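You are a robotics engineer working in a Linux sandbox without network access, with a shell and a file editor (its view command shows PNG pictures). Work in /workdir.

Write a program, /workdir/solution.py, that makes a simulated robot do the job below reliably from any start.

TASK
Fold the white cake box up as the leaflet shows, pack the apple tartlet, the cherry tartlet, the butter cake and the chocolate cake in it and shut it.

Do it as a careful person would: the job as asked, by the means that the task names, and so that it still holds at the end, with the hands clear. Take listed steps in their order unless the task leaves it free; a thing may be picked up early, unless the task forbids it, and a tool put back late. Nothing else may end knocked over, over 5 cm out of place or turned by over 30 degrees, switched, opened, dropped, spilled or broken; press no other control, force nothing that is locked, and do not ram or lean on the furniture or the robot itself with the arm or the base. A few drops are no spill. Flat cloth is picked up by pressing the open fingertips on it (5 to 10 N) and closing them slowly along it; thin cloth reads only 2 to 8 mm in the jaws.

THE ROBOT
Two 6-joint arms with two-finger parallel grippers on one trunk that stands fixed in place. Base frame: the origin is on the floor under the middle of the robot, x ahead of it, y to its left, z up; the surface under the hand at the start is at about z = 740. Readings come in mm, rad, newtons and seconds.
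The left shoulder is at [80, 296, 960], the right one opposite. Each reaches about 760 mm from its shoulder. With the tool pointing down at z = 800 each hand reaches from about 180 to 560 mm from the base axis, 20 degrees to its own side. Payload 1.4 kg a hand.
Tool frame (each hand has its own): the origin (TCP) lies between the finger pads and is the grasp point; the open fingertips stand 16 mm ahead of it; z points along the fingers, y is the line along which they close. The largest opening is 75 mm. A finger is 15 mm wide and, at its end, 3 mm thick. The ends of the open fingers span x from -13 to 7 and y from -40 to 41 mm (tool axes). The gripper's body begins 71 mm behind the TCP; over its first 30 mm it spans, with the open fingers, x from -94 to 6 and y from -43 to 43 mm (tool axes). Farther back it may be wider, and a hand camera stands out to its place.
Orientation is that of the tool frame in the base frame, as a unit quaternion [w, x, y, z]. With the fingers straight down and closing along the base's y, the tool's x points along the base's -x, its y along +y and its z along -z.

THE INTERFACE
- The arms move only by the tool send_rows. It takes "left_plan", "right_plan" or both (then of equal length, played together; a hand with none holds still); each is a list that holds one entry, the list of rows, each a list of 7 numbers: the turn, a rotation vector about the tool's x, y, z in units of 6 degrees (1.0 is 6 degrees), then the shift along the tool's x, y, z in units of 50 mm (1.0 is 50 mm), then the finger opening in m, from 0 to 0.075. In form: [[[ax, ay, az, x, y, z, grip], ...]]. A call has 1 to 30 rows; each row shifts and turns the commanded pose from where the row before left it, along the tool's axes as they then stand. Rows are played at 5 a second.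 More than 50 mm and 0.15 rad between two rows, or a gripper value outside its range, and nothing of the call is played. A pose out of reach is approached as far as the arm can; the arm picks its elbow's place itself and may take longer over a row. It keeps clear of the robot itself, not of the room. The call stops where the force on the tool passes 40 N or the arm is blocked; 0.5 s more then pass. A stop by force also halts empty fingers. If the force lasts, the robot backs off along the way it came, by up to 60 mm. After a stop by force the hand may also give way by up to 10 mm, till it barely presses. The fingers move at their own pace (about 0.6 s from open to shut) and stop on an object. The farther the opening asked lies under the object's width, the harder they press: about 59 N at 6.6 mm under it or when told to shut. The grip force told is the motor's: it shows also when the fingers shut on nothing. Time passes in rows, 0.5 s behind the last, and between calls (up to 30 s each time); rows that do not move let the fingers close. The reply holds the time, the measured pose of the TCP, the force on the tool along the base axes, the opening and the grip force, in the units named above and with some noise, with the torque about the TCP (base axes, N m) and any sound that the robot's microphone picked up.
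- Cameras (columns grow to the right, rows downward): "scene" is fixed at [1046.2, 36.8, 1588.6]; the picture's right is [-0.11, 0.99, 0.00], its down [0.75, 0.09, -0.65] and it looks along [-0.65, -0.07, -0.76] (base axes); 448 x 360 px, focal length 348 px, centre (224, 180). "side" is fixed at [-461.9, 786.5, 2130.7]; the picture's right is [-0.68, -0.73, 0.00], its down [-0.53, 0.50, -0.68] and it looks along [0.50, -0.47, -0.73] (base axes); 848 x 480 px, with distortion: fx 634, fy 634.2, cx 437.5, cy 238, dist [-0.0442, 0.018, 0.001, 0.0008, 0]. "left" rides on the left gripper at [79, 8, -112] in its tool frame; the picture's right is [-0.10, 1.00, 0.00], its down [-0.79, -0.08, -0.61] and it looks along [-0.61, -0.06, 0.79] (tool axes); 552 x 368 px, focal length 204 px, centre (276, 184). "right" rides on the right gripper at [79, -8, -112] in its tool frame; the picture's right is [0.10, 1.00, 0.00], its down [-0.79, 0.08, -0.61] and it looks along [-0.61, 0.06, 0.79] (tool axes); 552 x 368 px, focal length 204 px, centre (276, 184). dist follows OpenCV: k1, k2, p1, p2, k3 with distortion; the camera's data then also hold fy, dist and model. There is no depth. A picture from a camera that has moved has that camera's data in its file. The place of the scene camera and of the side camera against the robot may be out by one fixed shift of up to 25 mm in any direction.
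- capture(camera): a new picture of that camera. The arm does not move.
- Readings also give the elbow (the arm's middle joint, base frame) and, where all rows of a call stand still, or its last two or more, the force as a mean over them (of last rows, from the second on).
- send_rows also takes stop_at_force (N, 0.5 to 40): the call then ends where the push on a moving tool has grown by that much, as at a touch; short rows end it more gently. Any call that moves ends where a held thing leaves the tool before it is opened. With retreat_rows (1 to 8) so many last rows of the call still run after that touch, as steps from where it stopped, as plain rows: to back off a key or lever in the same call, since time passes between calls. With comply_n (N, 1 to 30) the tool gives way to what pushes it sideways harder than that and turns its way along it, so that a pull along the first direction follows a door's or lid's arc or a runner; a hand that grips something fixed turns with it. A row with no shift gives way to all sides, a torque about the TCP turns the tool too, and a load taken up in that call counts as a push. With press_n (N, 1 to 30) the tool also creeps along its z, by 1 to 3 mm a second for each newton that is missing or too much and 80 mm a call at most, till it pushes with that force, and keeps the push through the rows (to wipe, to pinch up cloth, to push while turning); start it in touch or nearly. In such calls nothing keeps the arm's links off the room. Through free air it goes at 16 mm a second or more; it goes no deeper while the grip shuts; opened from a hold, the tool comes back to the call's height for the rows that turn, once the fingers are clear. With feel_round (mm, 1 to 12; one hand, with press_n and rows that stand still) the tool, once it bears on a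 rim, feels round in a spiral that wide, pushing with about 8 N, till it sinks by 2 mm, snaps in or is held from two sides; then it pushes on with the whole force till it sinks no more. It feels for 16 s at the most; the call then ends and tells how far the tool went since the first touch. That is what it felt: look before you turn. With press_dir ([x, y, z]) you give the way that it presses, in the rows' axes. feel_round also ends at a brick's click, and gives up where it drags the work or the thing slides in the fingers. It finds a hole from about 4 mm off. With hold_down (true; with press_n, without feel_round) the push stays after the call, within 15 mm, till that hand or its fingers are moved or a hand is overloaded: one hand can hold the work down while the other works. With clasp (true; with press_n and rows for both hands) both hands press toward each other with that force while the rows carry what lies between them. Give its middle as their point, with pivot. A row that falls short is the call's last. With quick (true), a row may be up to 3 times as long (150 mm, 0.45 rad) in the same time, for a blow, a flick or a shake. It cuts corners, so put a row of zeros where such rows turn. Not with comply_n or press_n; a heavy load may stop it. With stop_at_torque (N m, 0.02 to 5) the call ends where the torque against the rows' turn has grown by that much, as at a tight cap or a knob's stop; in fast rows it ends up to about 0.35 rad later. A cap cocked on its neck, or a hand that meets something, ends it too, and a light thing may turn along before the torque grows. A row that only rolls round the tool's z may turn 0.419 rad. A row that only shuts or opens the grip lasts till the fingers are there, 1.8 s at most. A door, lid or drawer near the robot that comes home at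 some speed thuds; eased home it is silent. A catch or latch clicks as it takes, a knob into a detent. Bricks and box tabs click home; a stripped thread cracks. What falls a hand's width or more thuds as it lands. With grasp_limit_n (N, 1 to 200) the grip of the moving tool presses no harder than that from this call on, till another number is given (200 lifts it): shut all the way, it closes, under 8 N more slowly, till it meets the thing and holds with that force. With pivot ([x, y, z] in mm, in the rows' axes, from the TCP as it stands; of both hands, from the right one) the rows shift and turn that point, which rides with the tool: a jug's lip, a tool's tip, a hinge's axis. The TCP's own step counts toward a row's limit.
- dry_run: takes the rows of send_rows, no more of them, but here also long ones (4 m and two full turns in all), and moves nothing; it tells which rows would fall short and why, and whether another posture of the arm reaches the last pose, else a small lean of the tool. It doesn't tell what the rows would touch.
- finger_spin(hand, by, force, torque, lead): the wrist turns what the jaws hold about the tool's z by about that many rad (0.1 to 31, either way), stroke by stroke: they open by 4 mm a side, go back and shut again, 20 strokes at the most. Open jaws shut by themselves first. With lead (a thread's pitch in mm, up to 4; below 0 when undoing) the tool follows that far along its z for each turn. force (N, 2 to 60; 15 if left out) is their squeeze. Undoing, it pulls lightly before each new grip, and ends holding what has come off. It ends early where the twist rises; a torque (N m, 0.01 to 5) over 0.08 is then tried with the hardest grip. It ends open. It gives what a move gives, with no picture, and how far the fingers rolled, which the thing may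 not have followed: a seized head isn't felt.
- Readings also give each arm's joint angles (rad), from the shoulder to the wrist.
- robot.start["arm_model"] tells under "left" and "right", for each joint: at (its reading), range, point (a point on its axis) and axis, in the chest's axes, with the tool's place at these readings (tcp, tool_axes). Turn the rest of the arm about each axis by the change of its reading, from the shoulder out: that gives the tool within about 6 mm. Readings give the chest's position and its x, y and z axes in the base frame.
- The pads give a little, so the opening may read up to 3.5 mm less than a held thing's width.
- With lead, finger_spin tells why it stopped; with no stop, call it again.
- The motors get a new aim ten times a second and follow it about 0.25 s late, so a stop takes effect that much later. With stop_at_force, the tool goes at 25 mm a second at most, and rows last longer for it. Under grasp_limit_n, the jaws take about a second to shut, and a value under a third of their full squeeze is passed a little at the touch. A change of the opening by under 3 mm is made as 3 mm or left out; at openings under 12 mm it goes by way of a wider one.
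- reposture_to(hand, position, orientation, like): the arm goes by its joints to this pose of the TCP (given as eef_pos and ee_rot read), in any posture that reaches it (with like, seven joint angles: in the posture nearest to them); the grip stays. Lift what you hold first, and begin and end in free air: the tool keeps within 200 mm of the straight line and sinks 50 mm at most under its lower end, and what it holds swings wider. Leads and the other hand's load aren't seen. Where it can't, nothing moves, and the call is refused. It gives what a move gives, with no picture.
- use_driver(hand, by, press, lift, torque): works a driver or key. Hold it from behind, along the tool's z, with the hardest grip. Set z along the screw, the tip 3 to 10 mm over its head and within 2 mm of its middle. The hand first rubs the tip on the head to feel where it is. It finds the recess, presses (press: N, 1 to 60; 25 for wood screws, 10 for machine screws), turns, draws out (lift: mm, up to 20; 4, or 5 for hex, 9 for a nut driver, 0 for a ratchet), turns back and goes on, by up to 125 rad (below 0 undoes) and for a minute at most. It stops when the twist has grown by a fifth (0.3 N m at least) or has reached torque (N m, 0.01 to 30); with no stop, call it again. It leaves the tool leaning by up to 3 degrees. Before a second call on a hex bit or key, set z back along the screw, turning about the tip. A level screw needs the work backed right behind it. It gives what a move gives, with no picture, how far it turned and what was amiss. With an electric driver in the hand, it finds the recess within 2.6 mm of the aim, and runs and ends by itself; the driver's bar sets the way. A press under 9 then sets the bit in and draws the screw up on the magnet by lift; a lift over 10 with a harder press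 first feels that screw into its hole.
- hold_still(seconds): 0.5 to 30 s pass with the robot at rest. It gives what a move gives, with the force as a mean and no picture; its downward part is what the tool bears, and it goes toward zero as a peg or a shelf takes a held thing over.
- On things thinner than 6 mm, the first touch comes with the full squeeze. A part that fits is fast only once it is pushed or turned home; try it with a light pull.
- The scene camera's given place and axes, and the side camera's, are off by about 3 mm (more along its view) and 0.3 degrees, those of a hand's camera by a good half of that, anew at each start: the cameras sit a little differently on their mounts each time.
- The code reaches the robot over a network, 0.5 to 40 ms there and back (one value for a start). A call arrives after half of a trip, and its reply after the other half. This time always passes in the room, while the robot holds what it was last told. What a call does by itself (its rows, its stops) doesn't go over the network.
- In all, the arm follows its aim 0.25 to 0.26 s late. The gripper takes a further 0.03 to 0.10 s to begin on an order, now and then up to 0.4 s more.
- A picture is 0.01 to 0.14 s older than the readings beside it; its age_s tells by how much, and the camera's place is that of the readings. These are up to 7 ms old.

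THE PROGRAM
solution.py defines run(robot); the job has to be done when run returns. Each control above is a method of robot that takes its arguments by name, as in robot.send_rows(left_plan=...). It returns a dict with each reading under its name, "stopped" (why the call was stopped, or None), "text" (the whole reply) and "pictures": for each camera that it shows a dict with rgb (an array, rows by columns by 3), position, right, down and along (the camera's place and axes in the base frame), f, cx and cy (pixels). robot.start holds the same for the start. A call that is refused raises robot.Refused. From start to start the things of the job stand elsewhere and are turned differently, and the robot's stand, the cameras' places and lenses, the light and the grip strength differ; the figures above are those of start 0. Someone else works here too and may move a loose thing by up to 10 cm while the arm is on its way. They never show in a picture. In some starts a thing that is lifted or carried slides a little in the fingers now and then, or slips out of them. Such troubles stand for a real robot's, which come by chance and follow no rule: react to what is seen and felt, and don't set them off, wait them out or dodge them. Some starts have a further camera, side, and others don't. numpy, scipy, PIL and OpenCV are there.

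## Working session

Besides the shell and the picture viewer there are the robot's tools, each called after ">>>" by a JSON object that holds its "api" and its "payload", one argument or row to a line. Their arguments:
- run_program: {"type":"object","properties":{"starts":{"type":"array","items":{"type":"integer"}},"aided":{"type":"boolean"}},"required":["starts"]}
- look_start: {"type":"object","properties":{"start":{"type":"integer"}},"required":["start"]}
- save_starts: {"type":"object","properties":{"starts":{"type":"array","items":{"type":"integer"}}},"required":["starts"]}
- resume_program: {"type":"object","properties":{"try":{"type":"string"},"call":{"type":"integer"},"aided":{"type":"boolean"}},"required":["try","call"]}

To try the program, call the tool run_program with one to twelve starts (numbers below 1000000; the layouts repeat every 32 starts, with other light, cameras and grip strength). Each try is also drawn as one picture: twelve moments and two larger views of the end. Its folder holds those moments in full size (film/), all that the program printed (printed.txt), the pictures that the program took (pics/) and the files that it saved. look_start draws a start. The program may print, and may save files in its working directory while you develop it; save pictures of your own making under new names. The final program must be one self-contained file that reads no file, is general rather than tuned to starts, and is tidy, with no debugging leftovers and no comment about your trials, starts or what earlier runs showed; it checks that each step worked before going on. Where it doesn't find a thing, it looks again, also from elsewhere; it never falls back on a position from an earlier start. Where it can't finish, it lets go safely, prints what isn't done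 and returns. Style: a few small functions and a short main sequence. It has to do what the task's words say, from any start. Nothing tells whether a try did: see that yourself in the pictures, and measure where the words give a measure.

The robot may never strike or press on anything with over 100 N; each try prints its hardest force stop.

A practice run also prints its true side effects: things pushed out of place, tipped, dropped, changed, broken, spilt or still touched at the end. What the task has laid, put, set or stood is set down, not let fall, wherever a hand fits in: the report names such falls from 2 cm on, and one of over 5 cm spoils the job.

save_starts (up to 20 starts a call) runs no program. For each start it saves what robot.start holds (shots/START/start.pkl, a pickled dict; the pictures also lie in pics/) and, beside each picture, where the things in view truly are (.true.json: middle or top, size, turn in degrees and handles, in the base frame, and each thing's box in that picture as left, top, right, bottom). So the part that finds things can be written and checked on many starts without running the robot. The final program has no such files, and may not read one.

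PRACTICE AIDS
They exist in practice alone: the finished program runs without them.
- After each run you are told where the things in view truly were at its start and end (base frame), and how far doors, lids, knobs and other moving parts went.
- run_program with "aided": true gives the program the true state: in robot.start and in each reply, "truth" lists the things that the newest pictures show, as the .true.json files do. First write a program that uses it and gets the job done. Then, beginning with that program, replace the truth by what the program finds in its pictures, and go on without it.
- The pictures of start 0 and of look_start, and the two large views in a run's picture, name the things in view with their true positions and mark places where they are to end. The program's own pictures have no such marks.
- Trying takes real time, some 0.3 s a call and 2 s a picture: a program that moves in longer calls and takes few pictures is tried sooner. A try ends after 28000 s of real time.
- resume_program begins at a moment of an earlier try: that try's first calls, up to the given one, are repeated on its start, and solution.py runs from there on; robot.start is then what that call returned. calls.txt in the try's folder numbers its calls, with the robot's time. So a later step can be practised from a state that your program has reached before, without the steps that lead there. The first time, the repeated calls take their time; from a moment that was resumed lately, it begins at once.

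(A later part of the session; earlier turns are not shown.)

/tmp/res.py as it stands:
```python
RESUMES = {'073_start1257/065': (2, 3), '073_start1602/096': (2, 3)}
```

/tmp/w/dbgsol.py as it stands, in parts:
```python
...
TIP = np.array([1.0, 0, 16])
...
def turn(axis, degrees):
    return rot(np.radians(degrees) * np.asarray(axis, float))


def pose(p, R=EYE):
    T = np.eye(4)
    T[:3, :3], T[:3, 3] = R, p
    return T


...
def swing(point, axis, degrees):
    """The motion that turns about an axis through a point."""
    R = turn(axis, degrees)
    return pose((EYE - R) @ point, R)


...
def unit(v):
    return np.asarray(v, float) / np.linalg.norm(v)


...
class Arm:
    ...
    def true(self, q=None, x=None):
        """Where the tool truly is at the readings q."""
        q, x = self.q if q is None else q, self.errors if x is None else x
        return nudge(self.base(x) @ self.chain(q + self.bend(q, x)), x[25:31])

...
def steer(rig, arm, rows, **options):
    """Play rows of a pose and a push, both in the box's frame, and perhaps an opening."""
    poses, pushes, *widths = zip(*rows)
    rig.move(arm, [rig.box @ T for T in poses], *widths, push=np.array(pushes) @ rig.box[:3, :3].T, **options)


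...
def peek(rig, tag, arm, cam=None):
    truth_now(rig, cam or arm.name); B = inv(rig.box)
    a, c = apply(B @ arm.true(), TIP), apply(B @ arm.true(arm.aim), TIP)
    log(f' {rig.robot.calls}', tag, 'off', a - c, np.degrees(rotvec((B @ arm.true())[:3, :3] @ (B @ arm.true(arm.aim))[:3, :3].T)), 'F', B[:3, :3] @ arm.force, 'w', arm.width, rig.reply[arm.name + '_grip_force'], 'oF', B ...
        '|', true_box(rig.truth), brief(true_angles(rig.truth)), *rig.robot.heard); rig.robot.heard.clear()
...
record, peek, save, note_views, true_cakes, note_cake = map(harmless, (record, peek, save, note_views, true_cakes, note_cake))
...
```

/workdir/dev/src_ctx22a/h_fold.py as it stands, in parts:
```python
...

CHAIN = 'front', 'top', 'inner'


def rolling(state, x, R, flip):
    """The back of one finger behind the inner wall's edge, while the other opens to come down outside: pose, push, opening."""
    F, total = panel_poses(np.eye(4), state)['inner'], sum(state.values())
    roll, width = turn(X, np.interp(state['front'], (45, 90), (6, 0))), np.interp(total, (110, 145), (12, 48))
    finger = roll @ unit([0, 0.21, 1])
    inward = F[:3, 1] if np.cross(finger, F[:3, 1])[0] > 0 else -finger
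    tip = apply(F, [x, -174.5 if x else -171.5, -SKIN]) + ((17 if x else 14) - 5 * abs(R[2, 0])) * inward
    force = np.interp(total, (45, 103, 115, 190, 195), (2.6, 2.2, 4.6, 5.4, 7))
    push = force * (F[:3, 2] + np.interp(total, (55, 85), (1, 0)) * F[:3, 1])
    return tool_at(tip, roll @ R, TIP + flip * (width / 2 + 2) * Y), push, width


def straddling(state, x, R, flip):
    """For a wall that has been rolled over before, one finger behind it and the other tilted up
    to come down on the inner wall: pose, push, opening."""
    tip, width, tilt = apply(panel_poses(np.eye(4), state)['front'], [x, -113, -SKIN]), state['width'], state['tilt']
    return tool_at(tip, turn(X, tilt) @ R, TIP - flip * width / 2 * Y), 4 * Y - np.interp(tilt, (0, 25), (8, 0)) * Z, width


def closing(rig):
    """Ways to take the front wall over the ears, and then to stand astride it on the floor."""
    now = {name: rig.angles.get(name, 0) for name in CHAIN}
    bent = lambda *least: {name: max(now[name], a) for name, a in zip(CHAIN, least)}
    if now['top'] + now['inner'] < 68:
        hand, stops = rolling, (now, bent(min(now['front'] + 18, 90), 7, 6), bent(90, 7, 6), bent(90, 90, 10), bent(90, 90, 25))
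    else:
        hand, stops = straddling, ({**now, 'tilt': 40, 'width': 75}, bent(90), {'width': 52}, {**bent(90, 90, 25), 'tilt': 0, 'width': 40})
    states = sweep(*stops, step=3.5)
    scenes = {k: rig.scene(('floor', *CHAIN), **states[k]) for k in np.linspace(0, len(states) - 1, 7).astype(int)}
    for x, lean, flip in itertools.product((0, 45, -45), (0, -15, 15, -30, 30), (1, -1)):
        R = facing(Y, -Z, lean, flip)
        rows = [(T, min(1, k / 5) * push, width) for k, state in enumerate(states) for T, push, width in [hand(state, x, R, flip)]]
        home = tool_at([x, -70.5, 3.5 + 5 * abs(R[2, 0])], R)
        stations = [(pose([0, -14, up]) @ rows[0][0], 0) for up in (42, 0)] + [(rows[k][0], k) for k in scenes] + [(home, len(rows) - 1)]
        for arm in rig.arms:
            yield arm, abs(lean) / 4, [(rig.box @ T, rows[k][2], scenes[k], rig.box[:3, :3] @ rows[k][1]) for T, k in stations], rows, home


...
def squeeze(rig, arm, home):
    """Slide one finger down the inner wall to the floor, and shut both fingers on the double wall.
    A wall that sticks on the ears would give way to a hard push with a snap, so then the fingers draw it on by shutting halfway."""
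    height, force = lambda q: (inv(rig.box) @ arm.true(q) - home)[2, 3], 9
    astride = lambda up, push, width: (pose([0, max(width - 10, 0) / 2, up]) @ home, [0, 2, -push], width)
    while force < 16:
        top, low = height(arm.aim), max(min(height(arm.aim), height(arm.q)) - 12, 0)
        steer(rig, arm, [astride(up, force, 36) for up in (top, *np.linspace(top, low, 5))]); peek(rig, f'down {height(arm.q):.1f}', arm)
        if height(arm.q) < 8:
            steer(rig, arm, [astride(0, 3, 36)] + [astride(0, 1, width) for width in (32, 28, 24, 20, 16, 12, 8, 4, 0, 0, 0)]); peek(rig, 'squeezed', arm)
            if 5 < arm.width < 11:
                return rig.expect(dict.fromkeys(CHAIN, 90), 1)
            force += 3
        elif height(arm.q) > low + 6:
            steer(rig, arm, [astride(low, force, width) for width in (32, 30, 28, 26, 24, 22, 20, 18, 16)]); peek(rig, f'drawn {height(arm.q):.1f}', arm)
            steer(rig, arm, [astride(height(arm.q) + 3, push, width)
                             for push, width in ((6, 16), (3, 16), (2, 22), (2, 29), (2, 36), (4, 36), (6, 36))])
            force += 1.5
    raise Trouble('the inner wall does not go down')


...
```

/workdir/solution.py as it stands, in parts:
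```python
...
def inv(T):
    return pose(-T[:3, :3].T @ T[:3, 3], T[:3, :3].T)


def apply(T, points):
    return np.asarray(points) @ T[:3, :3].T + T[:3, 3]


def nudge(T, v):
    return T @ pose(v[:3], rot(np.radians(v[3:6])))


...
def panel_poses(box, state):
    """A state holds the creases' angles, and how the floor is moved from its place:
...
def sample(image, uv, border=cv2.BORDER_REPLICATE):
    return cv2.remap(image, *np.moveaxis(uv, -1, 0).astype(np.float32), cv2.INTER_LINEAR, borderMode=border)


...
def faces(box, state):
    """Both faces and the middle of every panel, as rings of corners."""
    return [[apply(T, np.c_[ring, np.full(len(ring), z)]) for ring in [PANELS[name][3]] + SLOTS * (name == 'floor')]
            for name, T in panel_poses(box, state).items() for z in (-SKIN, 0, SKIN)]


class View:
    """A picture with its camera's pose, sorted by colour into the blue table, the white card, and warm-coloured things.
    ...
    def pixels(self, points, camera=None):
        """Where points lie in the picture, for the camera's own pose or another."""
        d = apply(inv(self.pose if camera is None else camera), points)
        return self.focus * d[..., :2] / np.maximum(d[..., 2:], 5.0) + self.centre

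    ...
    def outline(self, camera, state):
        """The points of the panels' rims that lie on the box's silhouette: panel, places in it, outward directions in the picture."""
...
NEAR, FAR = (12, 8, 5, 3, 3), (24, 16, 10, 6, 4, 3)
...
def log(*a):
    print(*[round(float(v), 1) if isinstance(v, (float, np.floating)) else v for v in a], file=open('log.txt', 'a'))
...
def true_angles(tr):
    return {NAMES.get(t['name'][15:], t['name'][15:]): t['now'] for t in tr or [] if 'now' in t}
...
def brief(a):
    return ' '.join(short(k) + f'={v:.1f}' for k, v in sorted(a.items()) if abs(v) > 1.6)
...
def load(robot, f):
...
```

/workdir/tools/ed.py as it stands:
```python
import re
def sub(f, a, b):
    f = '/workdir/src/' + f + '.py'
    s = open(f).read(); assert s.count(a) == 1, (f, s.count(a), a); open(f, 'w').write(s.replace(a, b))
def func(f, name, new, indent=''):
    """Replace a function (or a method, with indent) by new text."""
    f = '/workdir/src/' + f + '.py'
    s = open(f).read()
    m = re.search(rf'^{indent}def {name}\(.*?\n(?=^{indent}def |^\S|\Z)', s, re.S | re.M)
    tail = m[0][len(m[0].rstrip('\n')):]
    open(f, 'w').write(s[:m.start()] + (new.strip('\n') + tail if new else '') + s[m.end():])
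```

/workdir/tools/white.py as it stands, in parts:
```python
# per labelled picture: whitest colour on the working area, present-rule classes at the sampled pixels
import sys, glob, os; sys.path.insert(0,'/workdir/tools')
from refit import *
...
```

```bash
cd /workdir; cat tools/bel.py; echo ----; cat tools/beleval.py; echo ---; cat tools/refit.py | head -40; tail -3 tools/b2.sh
```

```text
"""bel.py run_start n...: pixels that belie the fitted box -> view/a.png"""
import sys, pickle; sys.path.insert(0,'/workdir')
import numpy as np, cv2, solution as S
out=[]
for a in sys.argv[1:]:
    if 'start' in a: run = a; continue
    d=pickle.load(open(f'/workdir/runs/{run}/look{int(a):03d}.pkl','rb')); v=S.View(d['pic']); img=np.ascontiguousarray(d['pic']['rgb'])
    fit = v.fit(d['C'], d['S'], d['angles'], d['free'], S.NEAR); C, ang = (S.nudge(d['C'], fit[0]), fit[2]) if fit else (d['C'], d['angles'])
    inside = S.grown(v.silhouette(np.eye(4), ang, C), -4); bad = inside & v.table & (v.tint > -0.13)
    print(a, v.stats, bad.sum(), v.card[inside].sum(), inside.sum(), np.median(v.rgb[bad], 0), np.median(v.rgb[v.table], 0), np.median(v.tint[bad]), S.brief(S.true_angles(d['truth'])), '| est', S.brief(ang))
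    for rings in S.faces(np.eye(4), ang)[1::3]:
        cv2.polylines(img,[np.int32(np.clip(v.pixels(r,C),-3e3,3e3)) for r in rings],True,(255,0,0),1)
    img[bad] = 0, 255, 0
    cv2.putText(img,a,(5,20),0,0.7,(255,255,0),2); out.append(img)
while len(out)%2 and len(out)>1: out.append(0*out[0])
cv2.imwrite('/workdir/view/a.png', np.vstack([np.hstack(out[i:i+2]) for i in range(0,len(out),2)])[...,::-1])
----
"""False alarms and misses of belies on saved looks"""
import os; os.environ['OMP_NUM_THREADS'] = os.environ['OPENBLAS_NUM_THREADS'] = '1'
import sys, pickle, glob; sys.path.insert(0,'/workdir')
import numpy as np, cv2, solution as S
from solution import *
cv2.setNumThreads(0)
from multiprocessing import Pool
def old(v, C, state):
    inside = grown(v.silhouette(np.eye(4), state, C), -4)
    return np.sum(inside & v.table & (v.tint > -0.13)) > 0.04 * v.card[inside].sum() + 60
def new(v, C, state):
    pts = v.outline(C, state)
    if not pts: return 0, 0, 0, 0
    poses = panel_poses(inv(C), state)
    uv = v.pixels(np.vstack([apply(poses[n], P) for n, P, _ in pts]), np.eye(4)); out = np.vstack([p[2] for p in pts])
    res = []
    for a, b in ((-7, 5), (-12, 6)):
        rgb = sample(v.rgb, uv[:, None] + out[:, None] * np.arange(a, b + 1)[:, None])
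        tab = sample(np.float32(v.table), uv[:, None] + out[:, None] * np.arange(a, b + 1)[:, None])
        res += [int(np.sum((tab.min(1) > 0.5) & (np.ptp(np.log(rgb + 8), axis=1).max(1) < t))) for t in (0.12, 0.2)]
    return (*res, len(uv))
def one(f):
    d = pickle.load(open(f, 'rb')); v = View(d['pic']); rng = np.random.default_rng(hash(f) % 1000)
    ta = true_angles(d['truth']); rows = []
    for shift in (0, rng.uniform(15, 100)):
        a = rng.uniform(0, 6.28); C = pose([shift * np.cos(a), shift * np.sin(a), 0]) @ d['C']
        v.stats = 0, 0, 0
        fit = v.fit(C, d['S'], d['angles'], d['free'], NEAR if shift or np.sqrt(d['S'][0, 0]) < 6 else FAR)
        C2, ang = (nudge(C, fit[0]), fit[2]) if fit else (C, d['angles'])
        err = max([abs(ang.get(k, 0) - a) for k, a in ta.items()], default=0)
        rows.append((f, shift, bool(fit), err, np.linalg.norm((C2 - d['C'])[:3, 3]), old(v, C2, ang), new(v, C2, ang), v.stats))
    return rows
if __name__ == '__main__':
    fs = [f for r in sys.argv[1:] for f in sorted(glob.glob(f'/workdir/runs/{r}_start*/look*.pkl'))]
    with Pool(2) as p: rows = [r for rs in p.map(one, fs, 20) for r in rs]
    pickle.dump(rows, open('/tmp/bel.pkl', 'wb')); print(len(rows))
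---
import sys, json; sys.path.insert(0,'/tmp/w')
from dbgsol import *
from PIL import Image
def pic(f):
    d=json.load(open(f[:-4]+'.json')); d['rgb']=np.array(Image.open(f).convert('RGB')); return d
BASE={'right side':89,'left side':89,'front':90,'top':90,'inner':89,'right front ear':90,'left front ear':90,'right back ear':90,'left back ear':90,'right wing':95,'left wing':95}
def over_(view,C,state,name):
    im=np.uint8(view.pic['rgb']).copy(); im=cv2.resize(im,None,fx=2,fy=2)
    for n,T in panel_poses(np.eye(4),state).items():
        if n in('lid','flap','top','front'):
            uv=view.pixels(apply(T,np.c_[PANELS[n][3],np.zeros(len(PANELS[n][3]))]),C)
            cv2.polylines(im,[np.int32(uv*2+0.5)],True,(255,0,0) if n=='flap' else (0,160,0),1)
    Image.fromarray(im).save(name)
if __name__=='__main__':
    P='runs/084_start3316/pics/'
    for n,st in ((598,dict(back=90,lid=58,flap=55)),(600,dict(back=90,lid=58,flap=55)),(614,dict(back=86,lid=83,flap=104)),(616,dict(back=86,lid=83,flap=104)),(619,dict(back=86,lid=80,flap=90)),(657,dict(back=86,lid=83,flap=104)),(659,dict(back=86,lid=83,flap=104))):
        p=pic(f'{P}{n}_right.png'); v=View(p); v.pic=p
        state={**BASE,**st}
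        best=None
        for yaw in(-8,0,8):
          for dx in(-20,0,20):
            for y in (-40,-20,0,20):
                place=np.array([v.pose[0,3]+dx,y-20,yaw]); C=inv(on_table(*place))@v.pose
                S=np.diag(np.r_[20,20,6,4,4,8]**2.)
                f=v.fit(C,S,state,dict(lid=8,flap=8,back=2),FAR)
                if f and (best is None or v.stats[0]>best[0]): best=v.stats[0],v.stats,nudge(C,f[0]),f[2],f[3]
        if not best: print(n,'none'); continue
        _,stats,C,a,d=best
        print(n,stats,{k:(round(a[k]),round(d[k],1)) for k in d},'rim',apply(panel_poses(np.eye(4),a)['lid'],259*Y)[2].round(1),C[:3,3])
        box=v.pose@inv(C)
        l,w=likeliest([v],box,state,['lid','flap']); print('   likeliest',l['lid'],l['flap'],w,[ (fl,int(v.evidence[v.silhouette(box,{**a,'flap':fl})>0].sum())) for fl in range(50,111,10)])
        over_(v,C,a,f'/tmp/w/o{n}.png')
#!/bin/bash
cd /workdir; cat src/[a-k]_*.py src/dbg.py "$@" > solution.py; python3 -c "import solution"
```

```bash
cd /workdir; cat > tools/bel.py <<'E'
"""bel.py run_start n...: outline points that belie the fitted box -> view/a.png"""
import sys, pickle; sys.path.insert(0,'/workdir')
import numpy as np, cv2, solution as S
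from solution import *
out=[]
for a in sys.argv[1:]:
    if 'start' in a: run = a; continue
    d=pickle.load(open(f'/workdir/runs/{run}/look{int(a):03d}.pkl','rb')); v=View(d['pic']); img=np.ascontiguousarray(d['pic']['rgb'])
    v.stats=()
    fit = v.fit(d['C'], d['S'], d['angles'], d['free'], NEAR); C, ang = (nudge(d['C'], fit[0]), fit[2]) if fit else (d['C'], d['angles'])
    for rings in faces(np.eye(4), ang)[1::3]:
        cv2.polylines(img,[np.int32(np.clip(v.pixels(r,C),-3e3,3e3)) for r in rings],True,(255,0,0),1)
    poses, n = panel_poses(inv(C), ang), 0
    for name, P, o in v.outline(C, ang):
        uv = v.pixels(apply(poses[name], P), np.eye(4))
        across = uv[:, None] + o[:, None] * np.arange(-7, 6)[:, None]
        even = np.ptp(np.log(sample(v.rgb, across) + 8), axis=1).max(1) < 0.2
        for p in uv[even & (sample(np.float32(v.table), across).min(1) > 0.5)]:
            cv2.circle(img, tuple(map(int, p)), 2, (0, 255, 0), -1); n += 1
    print(run, a, v.stats, 'bare', n, brief(true_angles(d['truth'])), '| est', brief(ang))
    cv2.putText(img,a,(5,20),0,0.7,(255,255,0),2); out.append(img)
while len(out)%2 and len(out)>1: out.append(0*out[0])
cv2.imwrite('/workdir/view/a.png', np.vstack([np.hstack(out[i:i+2]) for i in range(0,len(out),2)])[...,::-1])
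E
python3 tools/bel.py 090_start3316 320 515 090_start5044 500 090_start5010 506 090_start5045 308 083_start2658 445
```

```text
090_start3316 320 (np.int64(141), np.int64(165), 333) bare 13 lbe=88.9 lfe=89.6 ls=89.3 lw=8.3 rbe=91.7 rs=90.8 rw=12.2 | est fro=90.0 inn=90.0 lbe=89.9 lfe=90.0 ls=90.0 lw=6.8 rbe=94.9 rfe=90.0 rs=90.0 rw=12.0 tab=2.0 top=90.0
090_start3316 515 (np.int64(16), np.int64(24), 209) bare 43 bac=41.3 fro=89.4 inn=90.1 lbe=89.1 lid=9.2 rbe=91.6 rfe=89.6 rs=90.8 rw=93.6 top=89.0 | est bac=45.9 fla=63.5 fro=90.0 inn=90.0 lbe=91.6 lfe=90.0 ls=90.0 lw=94.7 rbe=95.5 rfe=90.0 rs=90.0 rw=93.0 tab=2.0 top=90.0
090_start5044 500 (np.int64(20), np.int64(34), 207) bare 27 bac=40.6 fro=89.4 inn=90.6 lbe=88.7 lid=9.0 rbe=91.5 rfe=89.6 rs=90.5 rw=91.0 top=88.5 | est bac=42.9 fla=65.6 fro=90.0 inn=90.0 lbe=88.9 lfe=90.0 ls=90.0 lw=95.5 rbe=94.3 rfe=90.0 rs=90.0 rw=92.1 tab=2.0 top=90.0
090_start5010 506 (np.int64(68), np.int64(149), 301) bare 86 bac=41.8 fro=89.4 inn=89.5 lbe=91.7 lfe=89.6 ls=89.4 rbe=91.5 rfe=89.6 rs=90.2 top=89.7 | est bac=47.3 fla=64.9 fro=90.0 inn=90.0 lbe=95.5 lfe=90.0 ls=90.0 lw=90.3 rbe=91.7 rfe=90.0 rs=90.0 rw=97.9 tab=2.0 top=90.0
090_start5045 308 (np.int64(140), np.int64(167), 212) bare 12 fro=89.5 inn=99.4 lbe=91.1 lfe=89.6 ls=88.8 rbe=90.8 rfe=89.6 rs=90.3 top=79.6 | est fro=89.8 inn=90.0 lbe=92.0 lfe=87.1 ls=82.5 rbe=93.2 rfe=89.2 rs=91.1 top=90.0
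083_start2658 445 (np.int64(218), np.int64(224), 385) bare 0 lbe=88.2 ls=89.2 lw=8.0 rbe=88.3 rfe=89.6 rs=90.5 rw=100.3 | est fro=90.0 inn=90.0 lbe=89.1 lfe=90.0 ls=90.0 lw=8.0 rbe=91.1 rfe=90.0 rs=90.0 rw=99.5 tab=2.0 top=90.0
```

View /workdir/view/a.png

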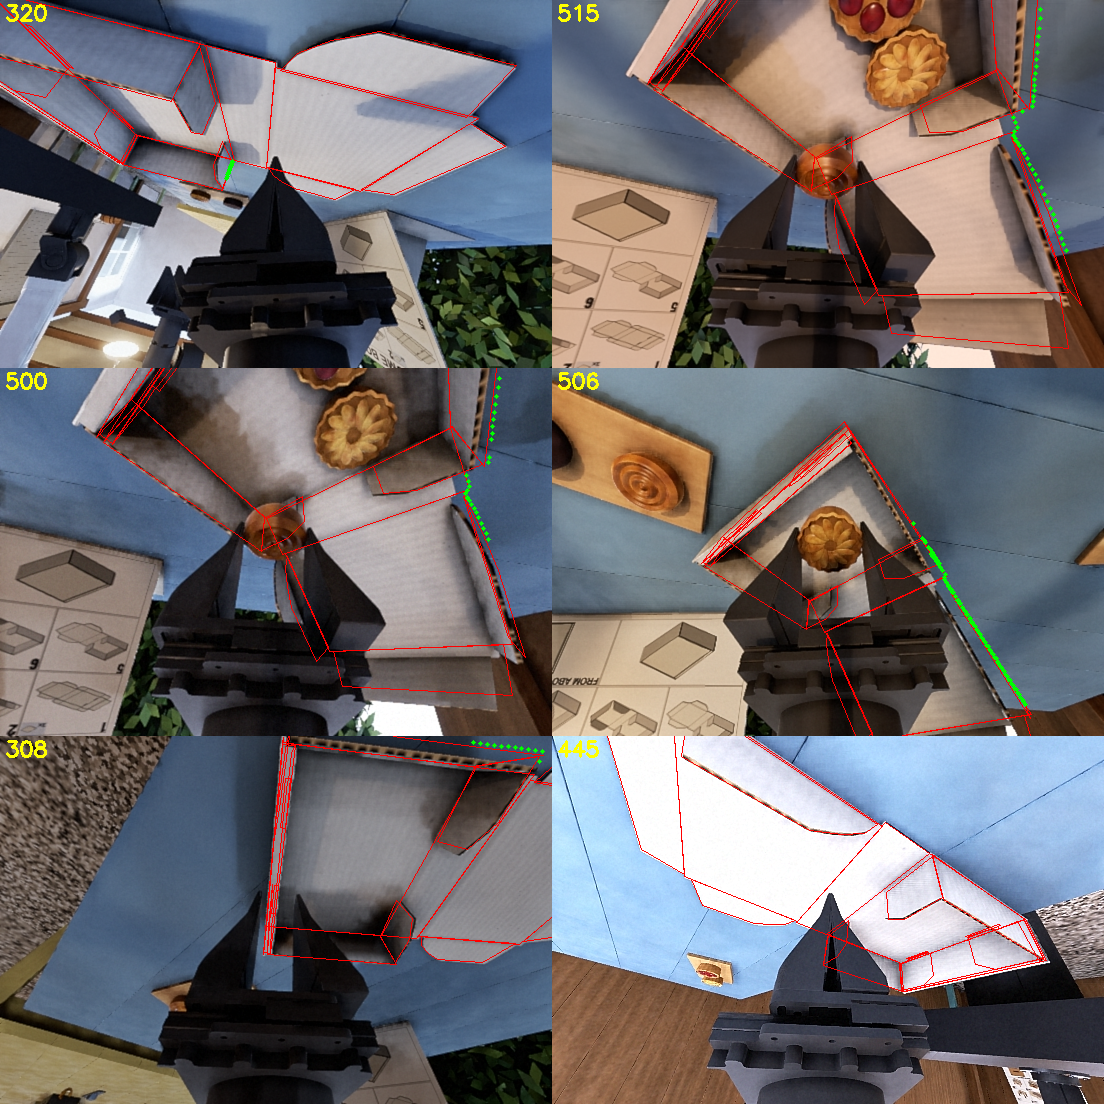

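```bash
cd /workdir; cp -r src dev/src_ctx23a; cat tools/r.sh; cat dev/r.py | head -40; cat src/a_geo.py | sed -n 1,80p; grep -n "def lag" -A8 src/c_arm.py; grep -n "def row" -A22 src/c_arm.py
```

```text
#!/bin/bash
# r.sh "{'059_start885/538': 16, '059_start1059/085': (1, 4)}"
cd /workdir; echo "RESUMES = $1" > /tmp/res.py; tools/b2.sh /tmp/res.py dev/r.py
def run(robot):
    def misfit(f):
        d = pickle.load(open('/workdir/runs/' + f + '.pkl', 'rb'))
        return sum(np.linalg.norm(a['read'][:3, 3] - robot.start[a['name'] + '_eef_pos']) for a in d['arms'])
    f = min(RESUMES, key=misfit); only = RESUMES[f]; log('RESUMED', f, misfit(f))
    rig = load(robot, f)
    if isinstance(only, list):
        for action, part in only:
            log('STEP', action, part); globals()[action](rig, part); save(rig, action)
    else:
        work(rig, STEPS[slice(*only)] if isinstance(only, tuple) else STEPS[only:])
"""Fold a flat cake box up, pack four cakes in it and shut it.

The box is a model of panels and creases that is laid over the pictures of the hands' cameras. That tells where it is,
how its creases stand, and how far the arms are from their readings. Each step of the leaflet picks, among many ways to
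do it, one that both arms can reach, moves the box if there is none, and is measured before the next one begins.
"""
import collections
import contextlib
import functools
import itertools
import re

import cv2
import numpy as np
from scipy.sparse.csgraph import dijkstra
from scipy.spatial import KDTree
from scipy.spatial.distance import cdist

# Lengths are in mm, angles in degrees (joints: rad), forces in N. Poses are 4 x 4 matrices;
# the arm's kinematics and the distances also take stacks of them.
TABLE = 740.0
X, Y, Z = EYE = np.eye(3)
DOWN = np.diag([-1.0, 1, -1])
TIP = np.array([1.0, 0, 16])


class Trouble(Exception):
    """A step did not work out."""


def rot(v):
    return cv2.Rodrigues(np.asarray(v, float))[0]


def rotvec(R):
    return cv2.Rodrigues(np.ascontiguousarray(R))[0].ravel()


def turn(axis, degrees):
    return rot(np.radians(degrees) * np.asarray(axis, float))


def pose(p, R=EYE):
    T = np.eye(4)
    T[:3, :3], T[:3, 3] = R, p
    return T


def on_table(x, y, yaw=0):
    return pose([x, y, TABLE], turn(Z, yaw))


def swing(point, axis, degrees):
    """The motion that turns about an axis through a point."""
    R = turn(axis, degrees)
    return pose((EYE - R) @ point, R)


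def inv(T):
    return pose(-T[:3, :3].T @ T[:3, 3], T[:3, :3].T)


def apply(T, points):
    return np.asarray(points) @ T[:3, :3].T + T[:3, 3]


def nudge(T, v):
    return T @ pose(v[:3], rot(np.radians(v[3:6])))


def gap(A, B):
    """The nudge that takes pose A to pose B."""
    D = inv(A) @ B
    return np.r_[D[:3, 3], np.degrees(rotvec(D[:3, :3]))]


def line(A, B, step=15.0, angle=5.0):
    d = gap(A, B)
    n = int(max(np.linalg.norm(d[:3]) / step, np.linalg.norm(d[3:]) / angle)) + 1
    return [nudge(A, d * (k + 1) / n) for k in range(n)]
147:    def lag(self, way):
148-        """The push along a direction that the tips lack to reach their aim."""
149-        give = self.give(self.q, way)
150-        return (give * self.STIFFNESS) @ (self.aim - self.q) / (give ** 2 @ self.STIFFNESS)
151-
152-    def strength(self, q, way):
153-        """The hardest push along a direction for which the robot does not yet take the arm for blocked."""
154-        give = self.give(q, way)
155-        change = self.chain(q + give) - self.chain(q)
159:    def row(self, q, grip, push):
160-        """The row that takes the joints to q. It leads them by what friction holds back and by the push."""
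161-        q = np.clip(q, *self.range.T)
162-        self.lead = np.clip(self.lead + (q - self.aim) / 0.006, -1, 1)
163-        self.aim, self.beyond, self.grip = q, q + self.give(q, push), grip
164-        d = gap(self.sent, self.chain(np.clip(self.beyond + self.lead * self.FRICTION - self.DROOP, *self.range.T)))
165-        d /= max(1, np.linalg.norm(d[:3]) / 49, np.linalg.norm(d[3:]) / 8.5)
166-        self.sent = nudge(self.sent, d)
167-        return [*map(float, d[3:] / 6), *map(float, d[:3] / 50), float(np.clip(grip, 0, 75) / 1000)]
168-
169-
```

```bash
cd /workdir; python3 - <<'E'
import sys; sys.path.insert(0,'/workdir/tools')
from ed import *
f='src/h_fold.py'
sub(f, "CHAIN = 'front', 'top', 'inner'\n", "CHAIN = 'front', 'top', 'inner'\nTILT = 15  # With one fingertip on the inner wall, this brings the other well down the outside.\n")
sub(f, """    roll, width = turn(X, np.interp(state['front'], (45, 90), (6, 0))), np.interp(total, (110, 145), (12, 48))
    finger = roll @ unit([0, 0.21, 1])
""", """    roll = turn(X, np.interp(state['front'], (45, 90), (6, 0)) + np.interp(total, (160, 200), (0, TILT)))
    finger, width = roll @ unit([0, 0.21, 1]), np.interp(total, (110, 145), (12, 48))
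""")
sub(f, "4 * Y - np.interp(tilt, (0, 25), (8, 0)) * Z, width", "4 * Y - np.interp(tilt, (TILT, 30), (7, 0)) * Z, width")
sub(f, "{**bent(90, 90, 25), 'tilt': 0, 'width': 40})", "{**bent(90, 90, 25), 'tilt': TILT, 'width': 40})")
sub(f, '''    """Slide one finger down the inner wall to the floor, and shut both fingers on the double wall.
    A wall that sticks on the ears would give way to a hard push with a snap, so then the fingers draw it on by shutting halfway."""
    height, force = lambda q: (inv(rig.box) @ arm.true(q) - home)[2, 3], 9
    astride = lambda up, push, width: (pose([0, max(width - 10, 0) / 2, up]) @ home, [0, 2, -push], width)
    while force < 16:
''', '''    """Keep the front wall upright with one finger, slide the other down the inner wall to the floor, and shut both on the double wall.
    A wall that sticks on the ears would give way to a hard push with a snap, so then the fingers draw it on by shutting halfway."""
    def height(q):
        return max(apply(arm.true(q), TIP + np.outer((1, -1), arm.width / 2 * Y))[:, 2]) - apply(rig.box @ home, TIP)[2]

    def astride(up, push, width):
        high = np.interp(max(up, height(arm.q) - 10), (12, 28), (0, 1))
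        tilted = pose(up * Z) @ swing([0, width - 75.5, 3.5], X, high * TILT)
        return tilted @ pose(max(width - 10, 0) / 2 * Y) @ home, [0, 2 + 3.5 * high, -push], width

    force = 9
    steer(rig, arm, [astride(height(arm.aim), 6, width) for width in (42, 36, 36, 36)]); peek(rig, f'upright {height(arm.q):.1f}', arm)
    while force < 16:
''')
E
tools/b2.sh dev/main.py; python3 tools/dry.py 2>&1 | tail -36 | cut -c1-220
```

```text
0: ok sim 1294s cpu 20s moves 8 packc:39
1: ok sim 1200s cpu 20s moves 7 pryw:34 pryw:inspect37
2: ok sim 1200s cpu 18s moves 7 pryw:37 bendw:39
3: ok sim 1207s cpu 21s moves 8 
4: ok sim 1289s cpu 21s moves 11 
5: ok sim 1216s cpu 18s moves 8 
6: ok sim 1182s cpu 16s moves 6 
7: ok sim 1225s cpu 18s moves 8 closet:35
8: ok sim 1201s cpu 18s moves 8 
9: ok sim 1214s cpu 20s moves 8 
10: ok sim 1220s cpu 19s moves 7 
11: ok sim 1195s cpu 15s moves 6 bends:37 bends:inspect39
12: ok sim 1201s cpu 20s moves 8 
13: ok sim 1202s cpu 16s moves 6 
14: ok sim 1228s cpu 13s moves 6 tucke:39
15: ok sim 1311s cpu 17s moves 8 
16: ok sim 1220s cpu 20s moves 8 
17: ok sim 1195s cpu 21s moves 8 
18: ok sim 1225s cpu 15s moves 6 
19: ok sim 1192s cpu 18s moves 6 
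20: ok sim 1163s cpu 17s moves 6 
21: ok sim 1191s cpu 16s moves 6 
22: ok sim 1260s cpu 21s moves 12 
23: ok sim 1210s cpu 16s moves 6 
24: ok sim 1223s cpu 17s moves 7 tucke:37
25: ok sim 1256s cpu 17s moves 7 
26: ok sim 1164s cpu 14s moves 6 
27: ok sim 1219s cpu 19s moves 8 
28: ok sim 1180s cpu 15s moves 6 tucke:38
29: ok sim 1223s cpu 23s moves 8 closet:37
30: ok sim 1201s cpu 16s moves 7 
31: ok sim 1299s cpu 35s moves 10 Traceback (most recent call last):
  File "<stdin>", line 4, in <module>
  File "/workdir/tools/ed.py", line 4, in sub
    s = open(f).read(); assert s.count(a) == 1, (f, s.count(a), a); open(f, 'w').write(s.replace(a, b))
        ~~~~^^^
FileNotFoundError: [Errno 2] No such file or directory: '/workdir/src/src/h_fold.py.py'
```

```bash
cd /workdir; python3 - <<'E'
import sys; sys.path.insert(0,'/workdir/tools')
from ed import *
f='h_fold'
sub(f, "CHAIN = 'front', 'top', 'inner'\n", "CHAIN = 'front', 'top', 'inner'\nTILT = 15  # With one fingertip on the inner wall, this brings the other well down the outside.\n")
sub(f, """    roll, width = turn(X, np.interp(state['front'], (45, 90), (6, 0))), np.interp(total, (110, 145), (12, 48))
    finger = roll @ unit([0, 0.21, 1])
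""", """    roll = turn(X, np.interp(state['front'], (45, 90), (6, 0)) + np.interp(total, (160, 200), (0, TILT)))
    finger, width = roll @ unit([0, 0.21, 1]), np.interp(total, (110, 145), (12, 48))
""")
sub(f, "4 * Y - np.interp(tilt, (0, 25), (8, 0)) * Z, width", "4 * Y - np.interp(tilt, (TILT, 30), (7, 0)) * Z, width")
sub(f, "{**bent(90, 90, 25), 'tilt': 0, 'width': 40})", "{**bent(90, 90, 25), 'tilt': TILT, 'width': 40})")
sub(f, '''    """Slide one finger down the inner wall to the floor, and shut both fingers on the double wall.
    A wall that sticks on the ears would give way to a hard push with a snap, so then the fingers draw it on by shutting halfway."""
    height, force = lambda q: (inv(rig.box) @ arm.true(q) - home)[2, 3], 9
    astride = lambda up, push, width: (pose([0, max(width - 10, 0) / 2, up]) @ home, [0, 2, -push], width)
    while force < 16:
''', '''    """Keep the front wall upright with one finger, slide the other down the inner wall to the floor, and shut both on the double wall.
    A wall that sticks on the ears would give way to a hard push with a snap, so then the fingers draw it on by shutting halfway."""
    def height(q):
        return max(apply(arm.true(q), TIP + np.outer((1, -1), arm.width / 2 * Y))[:, 2]) - apply(rig.box @ home, TIP)[2]

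    def astride(up, push, width):
        high = np.interp(max(up, height(arm.q) - 10), (12, 28), (0, 1))
        tilted = pose(up * Z) @ swing([0, width - 75.5, 3.5], X, high * TILT)
        return tilted @ pose(max(width - 10, 0) / 2 * Y) @ home, [0, 2 + 3.5 * high, -push], width

    force = 9
    steer(rig, arm, [astride(height(arm.aim), 6, width) for width in (42, 36, 36, 36)]); peek(rig, f'upright {height(arm.q):.1f}', arm)
    while force < 16:
''')
E
tools/r.sh "{'090_start5064/241': (9, 10)}"
```

```text
(no output)
```

>>> {"api": "resume_program", "payload": {
  "try": "090_start5064",
  "call": 241,
  "aided": true
}}

```text
start 5064: the program ran to its end; ended at 1253 s after 342 calls; force stops 1, the hardest at 40 N; side effects: none; picture: runs/091_start5064/film.png
truly, at the start (base frame, mm): white cake box middle [335.0, -4.0, 741.0], turned -86.0 degrees; apple tartlet middle [340.0, 368.0, 757.0], turned 116.0 degrees; white cake box inside top [337.0, -4.0, 743.0], turned -86.0 degrees; cherry tartlet middle [262.0, 331.0, 757.0], turned 156.0 degrees; butter cake middle [554.0, -258.0, 757.0], turned 179.0 degrees; chocolate cake middle [469.0, -272.0, 757.0], turned -141.0 degrees; white cake box right side middle [343.0, -114.0, 741.0], turned to 0.0 degrees (shut 90.0, open 0.0); white cake box right front ear middle [244.0, -121.0, 741.0], turned to -0.0 degrees (shut 90.0, open 0.0); white cake box front wall middle [238.0, -11.0, 741.0], turned to -0.0 degrees (shut 90.0, open 0.0); white cake box right back ear middle [440.0, -106.0, 741.0], turned to 0.0 degrees (shut 90.0, open 0.0); white cake box wall top middle [211.0, -13.0, 741.0], turned to -0.0 degrees (shut 90.0, open 0.0); white cake box inner wall middle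 [185.0, -15.0, 741.0], turned to 0.0 degrees (shut 90.0, open 0.0); white cake box left side middle [327.0, 106.0, 741.0], turned to 0.0 degrees (shut 90.0, open 0.0); white cake box back wall middle [433.0, 3.0, 741.0], turned to -0.0 degrees (shut 90.0, open 0.0); white cake box left front ear middle [228.0, 98.0, 741.0], turned to -0.0 degrees (shut 90.0, open 0.0); white cake box left back ear middle [424.0, 113.0, 741.0], turned to 0.0 degrees (shut 90.0, open 0.0)
truly, at the end (base frame, mm): white cake box middle [403.0, -136.0, 746.0], turned -28.0 degrees; apple tartlet middle [340.0, 368.0, 757.0], turned 116.0 degrees; white cake box inside top [403.0, -135.0, 748.0], turned -28.0 degrees; cherry tartlet middle [262.0, 331.0, 757.0], turned 156.0 degrees; butter cake middle [554.0, -258.0, 757.0], turned 179.0 degrees; chocolate cake middle [472.0, -302.0, 757.0], turned -132.0 degrees; tartlet board middle [301.0, 349.0, 744.0], turned 116.0 degrees; white cake box wall top middle [361.0, -212.0, 793.0], turned to 92.6 degrees (shut 90.0, open 0.0); white cake box front wall middle [364.0, -209.0, 770.0], turned to 68.7 degrees (shut 90.0, open 0.0); white cake box inner wall middle [366.0, -203.0, 772.0], turned to 88.6 degrees (shut 90.0, open 0.0); white cake box right front ear middle [438.0, -220.0, 781.0], turned to 115.8 degrees (shut 90.0, open 0.0); white cake box left front ear middle [312.0, -153.0, 778.0], turned to 115.6 degrees (shut 90.0, open 0.0); cake board middle [511.0, -265.0, 744.0], turned 99.0 degrees; white cake box right side middle [487.0, -181.0, 771.0], turned to 67.1 degrees (shut 90.0, open 0.0); white cake box left side middle [318.0, -91.0, 766.0], turned to 66.8 degrees (shut 90.0, open 0.0); white cake box left lid wing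 middle [405.0, 81.0, 742.0], turned to 1.2 degrees (shut 90.0, open 0.0)
truly, parts that move: white cake box right side turns from 90 (shut) to 0 (open) degrees: 0 at the start, 0 to 143.4 on the way, 67.1 at the end; white cake box right front ear turns from 90 (shut) to 0 (open) degrees: -0 at the start, -20.1 to 169 on the way, 115.8 at the end; white cake box front wall turns from 90 (shut) to 0 (open) degrees: -0 at the start, -0.9 to 123.4 on the way, 68.7 at the end; white cake box right back ear turns from 90 (shut) to 0 (open) degrees: 0 at the start, -20.1 to 150.8 on the way, 87.2 at the end; white cake box wall top turns from 90 (shut) to 0 (open) degrees: -0 at the start, -2.2 to 133.4 on the way, 92.6 at the end; white cake box inner wall turns from 90 (shut) to 0 (open) degrees: 0 at the start, 0 to 98.8 on the way, 88.6 at the end; white cake box left side turns from 90 (shut) to 0 (open) degrees: 0 at the start, 0 to 142.3 on the way, 66.8 at the end; white cake box back wall turns from 90 (shut) to 0 (open) degrees: -0 at the start, -5.9 to 11.9 on the way, 0.4 at the end
Letting go and looking again: the inner wall does not go down
Letting go and looking again: an arm was stopped
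Letting go and looking again: an arm was stopped
Letting go and looking again: the inner wall does not go down
Letting go and looking again: the front wall has sprung open
```

```bash
cd /workdir; ls runs | tail -3; cut -c1-250 runs/091_start5064/log.txt | head -60
```

```text
090_start5078
090_start5086
091_start5064
RESUMED 090_start5064/241 0.4
STEP close_front tabs 541.4
SAVED 241 at call 241
plan roll the front wall over ('right', 0.0) ('left', np.float64(1.0))
RESYNC left [-0.1  0.3 -1.1  1.1  0.  -0.5]
  look244 106 119 257 [-0.1 -1.8 -1.1 -0.2  0.2  0.1] ls:91~1/84 
  look248 94 125 189 [-1.   0.5  0.7 -0.1  0.   0.2] ls:91~1/84 
 249 behind off [-2.8  0.8  1.6] [-0.1  0.9  0.1] F [-0.5 -1.5  0.8] w 12.0 0.1 oF [ 0.2 -0.8 18.3] | [414.   4. 741. -51.   0.] fro=18.3 lbe=89.0 lfe=86.7 ls=84.4 rbe=88.7 rfe=87.1 rs=84.9
 252 rolled off [-0.7 -2.7 14.4] [-0.6 -0.1 -0.3] F [ 2.  -0.5 14. ] w 48.4 0.1 oF [ 0.1 -0.2 18. ] | [414.   5. 741. -51.   0.] fro=69.0 inn=12.8 lbe=89.0 lfe=87.2 ls=86.8 rbe=88.7 rfe=87.2 rs=86.8 top=87.3
 254 upright 50.5 off [-1.3  3.6 16.4] [ 2.1  0.6 -0.6] F [ 0.8 -7.7 10.3] w 36.2 1.9 oF [ 0.1  0.3 16.7] | [414.   5. 741. -51.   0.] fro=90.8 inn=5.5 lbe=89.0 lfe=97.9 ls=86.3 rbe=88.7 rfe=97.8 rs=86.4 top=69.6
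 256 down 49.0 off [-1.6  3.7 27. ] [ 1.5  0.9 -0.4] F [  1.6 -11.1  24. ] w 36.1 1.3 oF [ 0.7  0.2 17. ] | [414.   5. 741. -51.   0.] fro=91.1 inn=5.5 lbe=89.0 lfe=103.6 ls=86.1 rbe=88.7 rfe=103.6 rs=86.2 top=70.6
 258 drawn 44.4 off [-1.9  5.7 22.5] [ 1.6  1.3 -0.1] F [ 1.5 -7.8 19. ] w 16.9 4.7 oF [ 1.  -0.2 18.2] | [414.   5. 741. -51.   0.] fro=91.4 inn=5.2 lbe=89.0 lfe=111.3 ls=86.0 rbe=88.7 rfe=111.3 rs=86.1 top=73.3
 261 down 51.7 off [ 0.3 28.3 14.5] [ 6.2  0.2 -0.9] F [-0.2 -2.6  9. ] w 35.8 0.0 oF [-0.8 -0.1 17.9] | [414.   5. 741. -51.   0.] fro=90.8 inn=11.9 lbe=89.0 lfe=97.6 ls=89.5 rbe=88.7 rfe=97.4 rs=89.4 top=86.8
 263 drawn 44.9 off [ 1.9 31.3  8.7] [ 6.6 -0.  -1.4] F [-1.2  1.5  2.6] w 15.9 0.0 oF [-0.5 -0.1 17.7] | [414.   5. 741. -51.   0.] fro=87.3 inn=7.6 lbe=89.0 lfe=89.4 ls=89.3 rbe=88.7 rfe=89.4 rs=89.3 top=92.6
 266 down 50.2 off [ 2.  30.9 12.3] [ 6.6 -0.4 -1.3] F [ 0.6 -0.   9.1] w 36.0 0.0 oF [ 0.3  0.8 17.4] | [414.   5. 741. -51.   0.] fro=81.2 inn=15.9 lbe=89.0 lfe=89.2 ls=89.9 rbe=88.7 rfe=89.2 rs=89.9 top=91.9
 268 drawn 44.6 off [ 3.8 35.6  7.8] [ 7.2 -0.5 -1.6] F [0.2 3.1 2.2] w 15.6 0.1 oF [ 0.5 -0.2 16.9] | [414.   5. 741. -51.   0.] fro=81.4 inn=11.2 lbe=89.0 lfe=89.1 ls=89.8 rbe=88.7 rfe=89.1 rs=89.8 top=93.5
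 271 down 49.9 off [ 4.8 33.  12.4] [ 6.8 -0.7 -1.8] F [-0.7  0.3 10.4] w 35.5 0.1 oF [ 0.4 -1.1 16.7] | [414.   5. 741. -51.   0.] fro=76.6 inn=24.1 lbe=89.0 lfe=89.6 ls=90.1 rbe=88.7 rfe=89.6 rs=90.0 top=86.9
 273 drawn 44.4 off [ 5.2 37.5  7.5] [ 7.8 -0.9 -1.8] F [-0.1  3.8  3.6] w 17.6 0.1 oF [ 0.1  0.  19.1] | [414.   5. 741. -51.   0.] fro=76.6 inn=21.2 lbe=89.0 lfe=89.0 ls=89.9 rbe=88.7 rfe=89.0 rs=90.0 top=88.5
 276 down 50.4 off [ 5.5 31.7 13.1] [ 6.5 -0.9 -2. ] F [ 0.7 -0.7 14.5] w 35.4 0.0 oF [-0.4  0.6 17.7] | [414.   5. 741. -51.   0.] fro=71.5 inn=35.2 lbe=89.0 lfe=90.6 ls=90.1 rbe=88.7 rfe=90.6 rs=90.1 top=79.4
 278 drawn 44.5 off [ 5.8 36.5  7.9] [ 7.5 -1.  -2. ] F [-0.4  3.7  5.4] w 17.6 0.1 oF [ 0.8 -0.3 18.1] | [414.   5. 741. -51.   0.] fro=72.2 inn=32.8 lbe=89.0 lfe=92.3 ls=90.3 rbe=88.7 rfe=92.3 rs=90.3 top=81.0
TROUBLE the inner wall does not go down
RESYNC right [-0.  -0.3 -0.6  1.  -1.   0.1]
  look290 195 237 314 [ 0.3 -0.8  0.4  0.   0.3 -0.4] rs:87~1/82 ls:89~1/84 fro:41~1/41 top:46~4/46 inn:18~4/14 
  look292 192 192 199 [ 1.7 -0.3 -0.7  0.1 -0.2  0.2] rs:87~1/82 ls:89~1/84 top:46~4/46 inn:18~4/14 
  look297 221 236 370 [-1.2  1.8  1.8 -0.   0.1  0.1] rs:87~1/82 ls:89~1/84 fro:41~2/41 top:46~6/46 inn:17~6/14 
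  look299 175 178 248 [-0.2 -0.5 -1.2 -0.1 -0.1 -0.2] ls:89~1/84 top:46~6/0 inn:17~6/0 
RESYNC left [-0.1 -0.7  1.5 -0.5 -0.   0.1]
survey [415.1   6.9 -50.9] [415.   5. 742. -51.   0.] low 3 tall 3
STEP close_front tabs 657.3
SAVED 302 at call 302
plan roll the front wall over ('right', 0.0) ('left', np.float64(1.0))
  look305 95 102 269 [ 1.5  0.2 -0.  -0.3  0.2  0.2] rs:86~1/82 ls:89~1/84 top:46~6/0 inn:17~6/14 
  look309 182 197 336 [-0.3  0.6  0.6 -0.  -0.1  0.1] top:39~2/46 inn:18~3/14 
 310 behind off [ 1.4 -1.5 -3.3] [-0.1 -0.  -0.1] F [-0.9 -1.4  0.4] w 11.7 0.0 oF [ 0.7  0.7 19.1] | [415.   5. 741. -51.   0.] fro=41.2 inn=13.7 lbe=89.0 lfe=87.3 ls=84.3 rbe=88.8 rfe=87.7 rs=82.0 top=45.6
 313 rolled off [  5.5 -41.4 -25.8] [-9.  -1.5  0.1] F [-0.   2.5 -0.4] w 48.0 0.2 oF [ 1.5  0.2 17.5] | [415.   5. 741. -51.   0.] fro=38.9 inn=15.8 lbe=89.0 lfe=87.3 ls=84.3 rbe=88.8 rfe=87.7 rs=82.0 top=52.8
STOP stopped in row 4 (right hand): the held thing left the tool; the commanded pose is now the measured one
 316 upright 29.3 off [ 7.2 14.4 -5.1] [ 3.3 -1.6 -1.2] F [ 0.3 -2.6 -1.7] w 35.9 0.6 oF [0.3 1.3 0.5] | [436.  22. 742. -51.   0.] fro=63.6 inn=10.9 lbe=88.9 lfe=87.2 ls=84.3 rbe=88.7 rfe=87.8 rs=81.6 top=39.6
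 318 down 5.8 off [  8.8   9.5 -12.2] [ 2.4 -2.1 -1. ] F [-1.  -2.5  0.1] w 35.8 0.3 oF [-1.2  0.1  0.4] | [437.  22. 741. -51.   0.] fro=54.7 inn=11.8 lbe=88.9 lfe=87.1 ls=84.3 rbe=88.7 rfe=87.8 rs=81.6 top=43.4
STOP stopped in row 8 (right hand): the held thing left the tool; the commanded pose is now the measured one
 321 squeezed off [ 4.8 31.8 13.5] [ 6.6 -1.2 -0.6] F [ 0.6 -0.6  4.7] w 3.0 19.5 oF [ 0.1  0.8 -0.5] | [445.  29. 741. -52.   0.] fro=80.5 inn=5.4 lbe=88.6 lfe=88.1 ls=84.1 rbe=88.3 rfe=86.8 rs=76.4 top=3.4
 323 down -3.7 off [ 4.5  8.8 -4.1] [ 1.5 -1.3 -0.2] F [-0.8 -2.9 10.2] w 36.4 2.2 oF [0.2 0.2 0.1] | [454.  26. 742. -52.   0.] fro=38.9 inn=16.9 lbe=88.5 lfe=87.4 ls=84.0 rbe=88.2 rfe=85.2 rs=89.2 top=35.5
 325 squeezed off [ 1.7 35.9 14.5] [ 7.8 -0.4 -0.3] F [-1.2  1.9  2.9] w 2.5 21.8 oF [-0.4 -0.7 -0.7] | [452.  26. 742. -52.   0.] fro=80.9 inn=5.6 lbe=88.5 lfe=88.1 ls=83.9 rbe=88.2 rfe=88.2 rs=84.3
STOP stopped in row 3 (right hand): the force on the tool passed its limit at 40 N (the readings are from after the stop); the commanded pose is now the measured one
TROUBLE an arm was stopped
RESYNC left [ -6.4   4.5  -4.3   2.8 -10.   -5. ]
  look337 131 172 349 [  6.9 -10.8 -10.9   0.1   0.2  -0.2] fro:99~8/41 top:50~8/26 inn:30~8/15 
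  look339 192 211 224 [ 0.2 -6.1 -5.   0.6 -0.4 -0.5] fro:100~7/41 top:50~8/26 inn:30~8/15 
RESYNC left [-0.  -0.9  1.7 -0.1 -0.1 -0.1]
  look345 175 208 303 [-23.    7.7   5.5   0.    0.   -0.4] fro:50~2/41 top:1~6/26 inn:33~6/15 
  look347 184 198 321 [-1.1 -2.4 -1.9  0.1 -0.  -0.3] top:1~6/0 inn:33~6/0 
RESYNC left [ 0.5 -0.2  0.5 -1.1  0.2  0.5]
survey [451.4  30.9 -51.3] [454.  29. 742. -52.   0.] low 3 tall 3
STEP close_front tabs 768.4
SAVED 350 at call 350
plan roll the front wall over ('right', 3.8) ('left', np.float64(6.0))
  look353 53 62 192 [-1.3 -0.  -0.1 -0.  -0.1 -0.1] fro:49~2/41 top:1~6/26 inn:33~6/0 
  look357 127 134 183 [ 0.3  0.7  0.2  0.1 -0.1  0. ] fro:47~1/41 top:-1~4/26 inn:34~4/15 
 358 behind off [-2.7 -1.  -0.4] [-0.7  0.1  0.1] F [-0.3 -2.2  0. ] w 12.1 0.1 oF [ 0.6  0.7 17.5] | [454.  29. 741. -52.   0.] fro=40.8 inn=15.4 lbe=88.4 lfe=87.3 ls=83.9 rbe=88.1 rfe=88.0 rs=85.0 top=25.9
 361 rolled off [ -1.6 -26.9 -18.5] [-5.4 -0.2  0.2] F [0.  3.6 2.3] w 47.9 1.4 oF [ 1.1  1.2 17.7] | [454.  29. 741. -52.   0.] fro=42.0 inn=15.7 lbe=88.4 lfe=87.3 ls=83.9 rbe=88.1 rfe=81.4 rs=85.3 top=26.8
 363 upright 21.1 off [-2.7 -2.6 -6.6] [ 0.7  0.1 -0.4] F [-0. -5.  0.] w 36.1 1.1 oF [ 1.   1.1 16.4] | [454.  29. 741. -52.   0.] fro=74.9 inn=15.5 lbe=88.4 lfe=87.3 ls=83.9 rbe=88.1 rfe=86.5 rs=81.6 top=27.0
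```

```bash
cd /workdir; python3 - <<'E'
import sys; sys.path.insert(0,'/workdir/tools')
from ed import *
f='h_fold'
sub(f, "np.interp(total, (110, 145), (12, 48))\n", "np.interp(total, (110, 155), (12, 62))\n")
sub(f, '''        high = np.interp(max(up, height(arm.q) - 10), (12, 28), (0, 1))
        tilted = pose(up * Z) @ swing([0, width - 75.5, 3.5], X, high * TILT)
        return tilted @ pose(max(width - 10, 0) / 2 * Y) @ home, [0, 2 + 3.5 * high, -push], width
''', '''        high, inside = np.interp(max(up, height(arm.q) - 10), (12, 28), (0, 1)), min(width, 36) - 5
        tilted = pose(up * Z) @ swing([0, inside - 70.5, 3.5], X, high * TILT)
        return tilted @ pose(max(inside - width / 2, 0) * Y) @ home, [0, (2 + 3 * high) * (width <= 36), -push], width
''')
sub(f, "for width in (42, 36, 36, 36)]); peek(rig, f'upright", "for width in (62, 55, 48, 42, 37, 36, 36, 36)]); peek(rig, f'upright")
E
tools/r.sh "{'090_start5064/241': [('close_front','tabs')]}"
```

```text
(no output)
```

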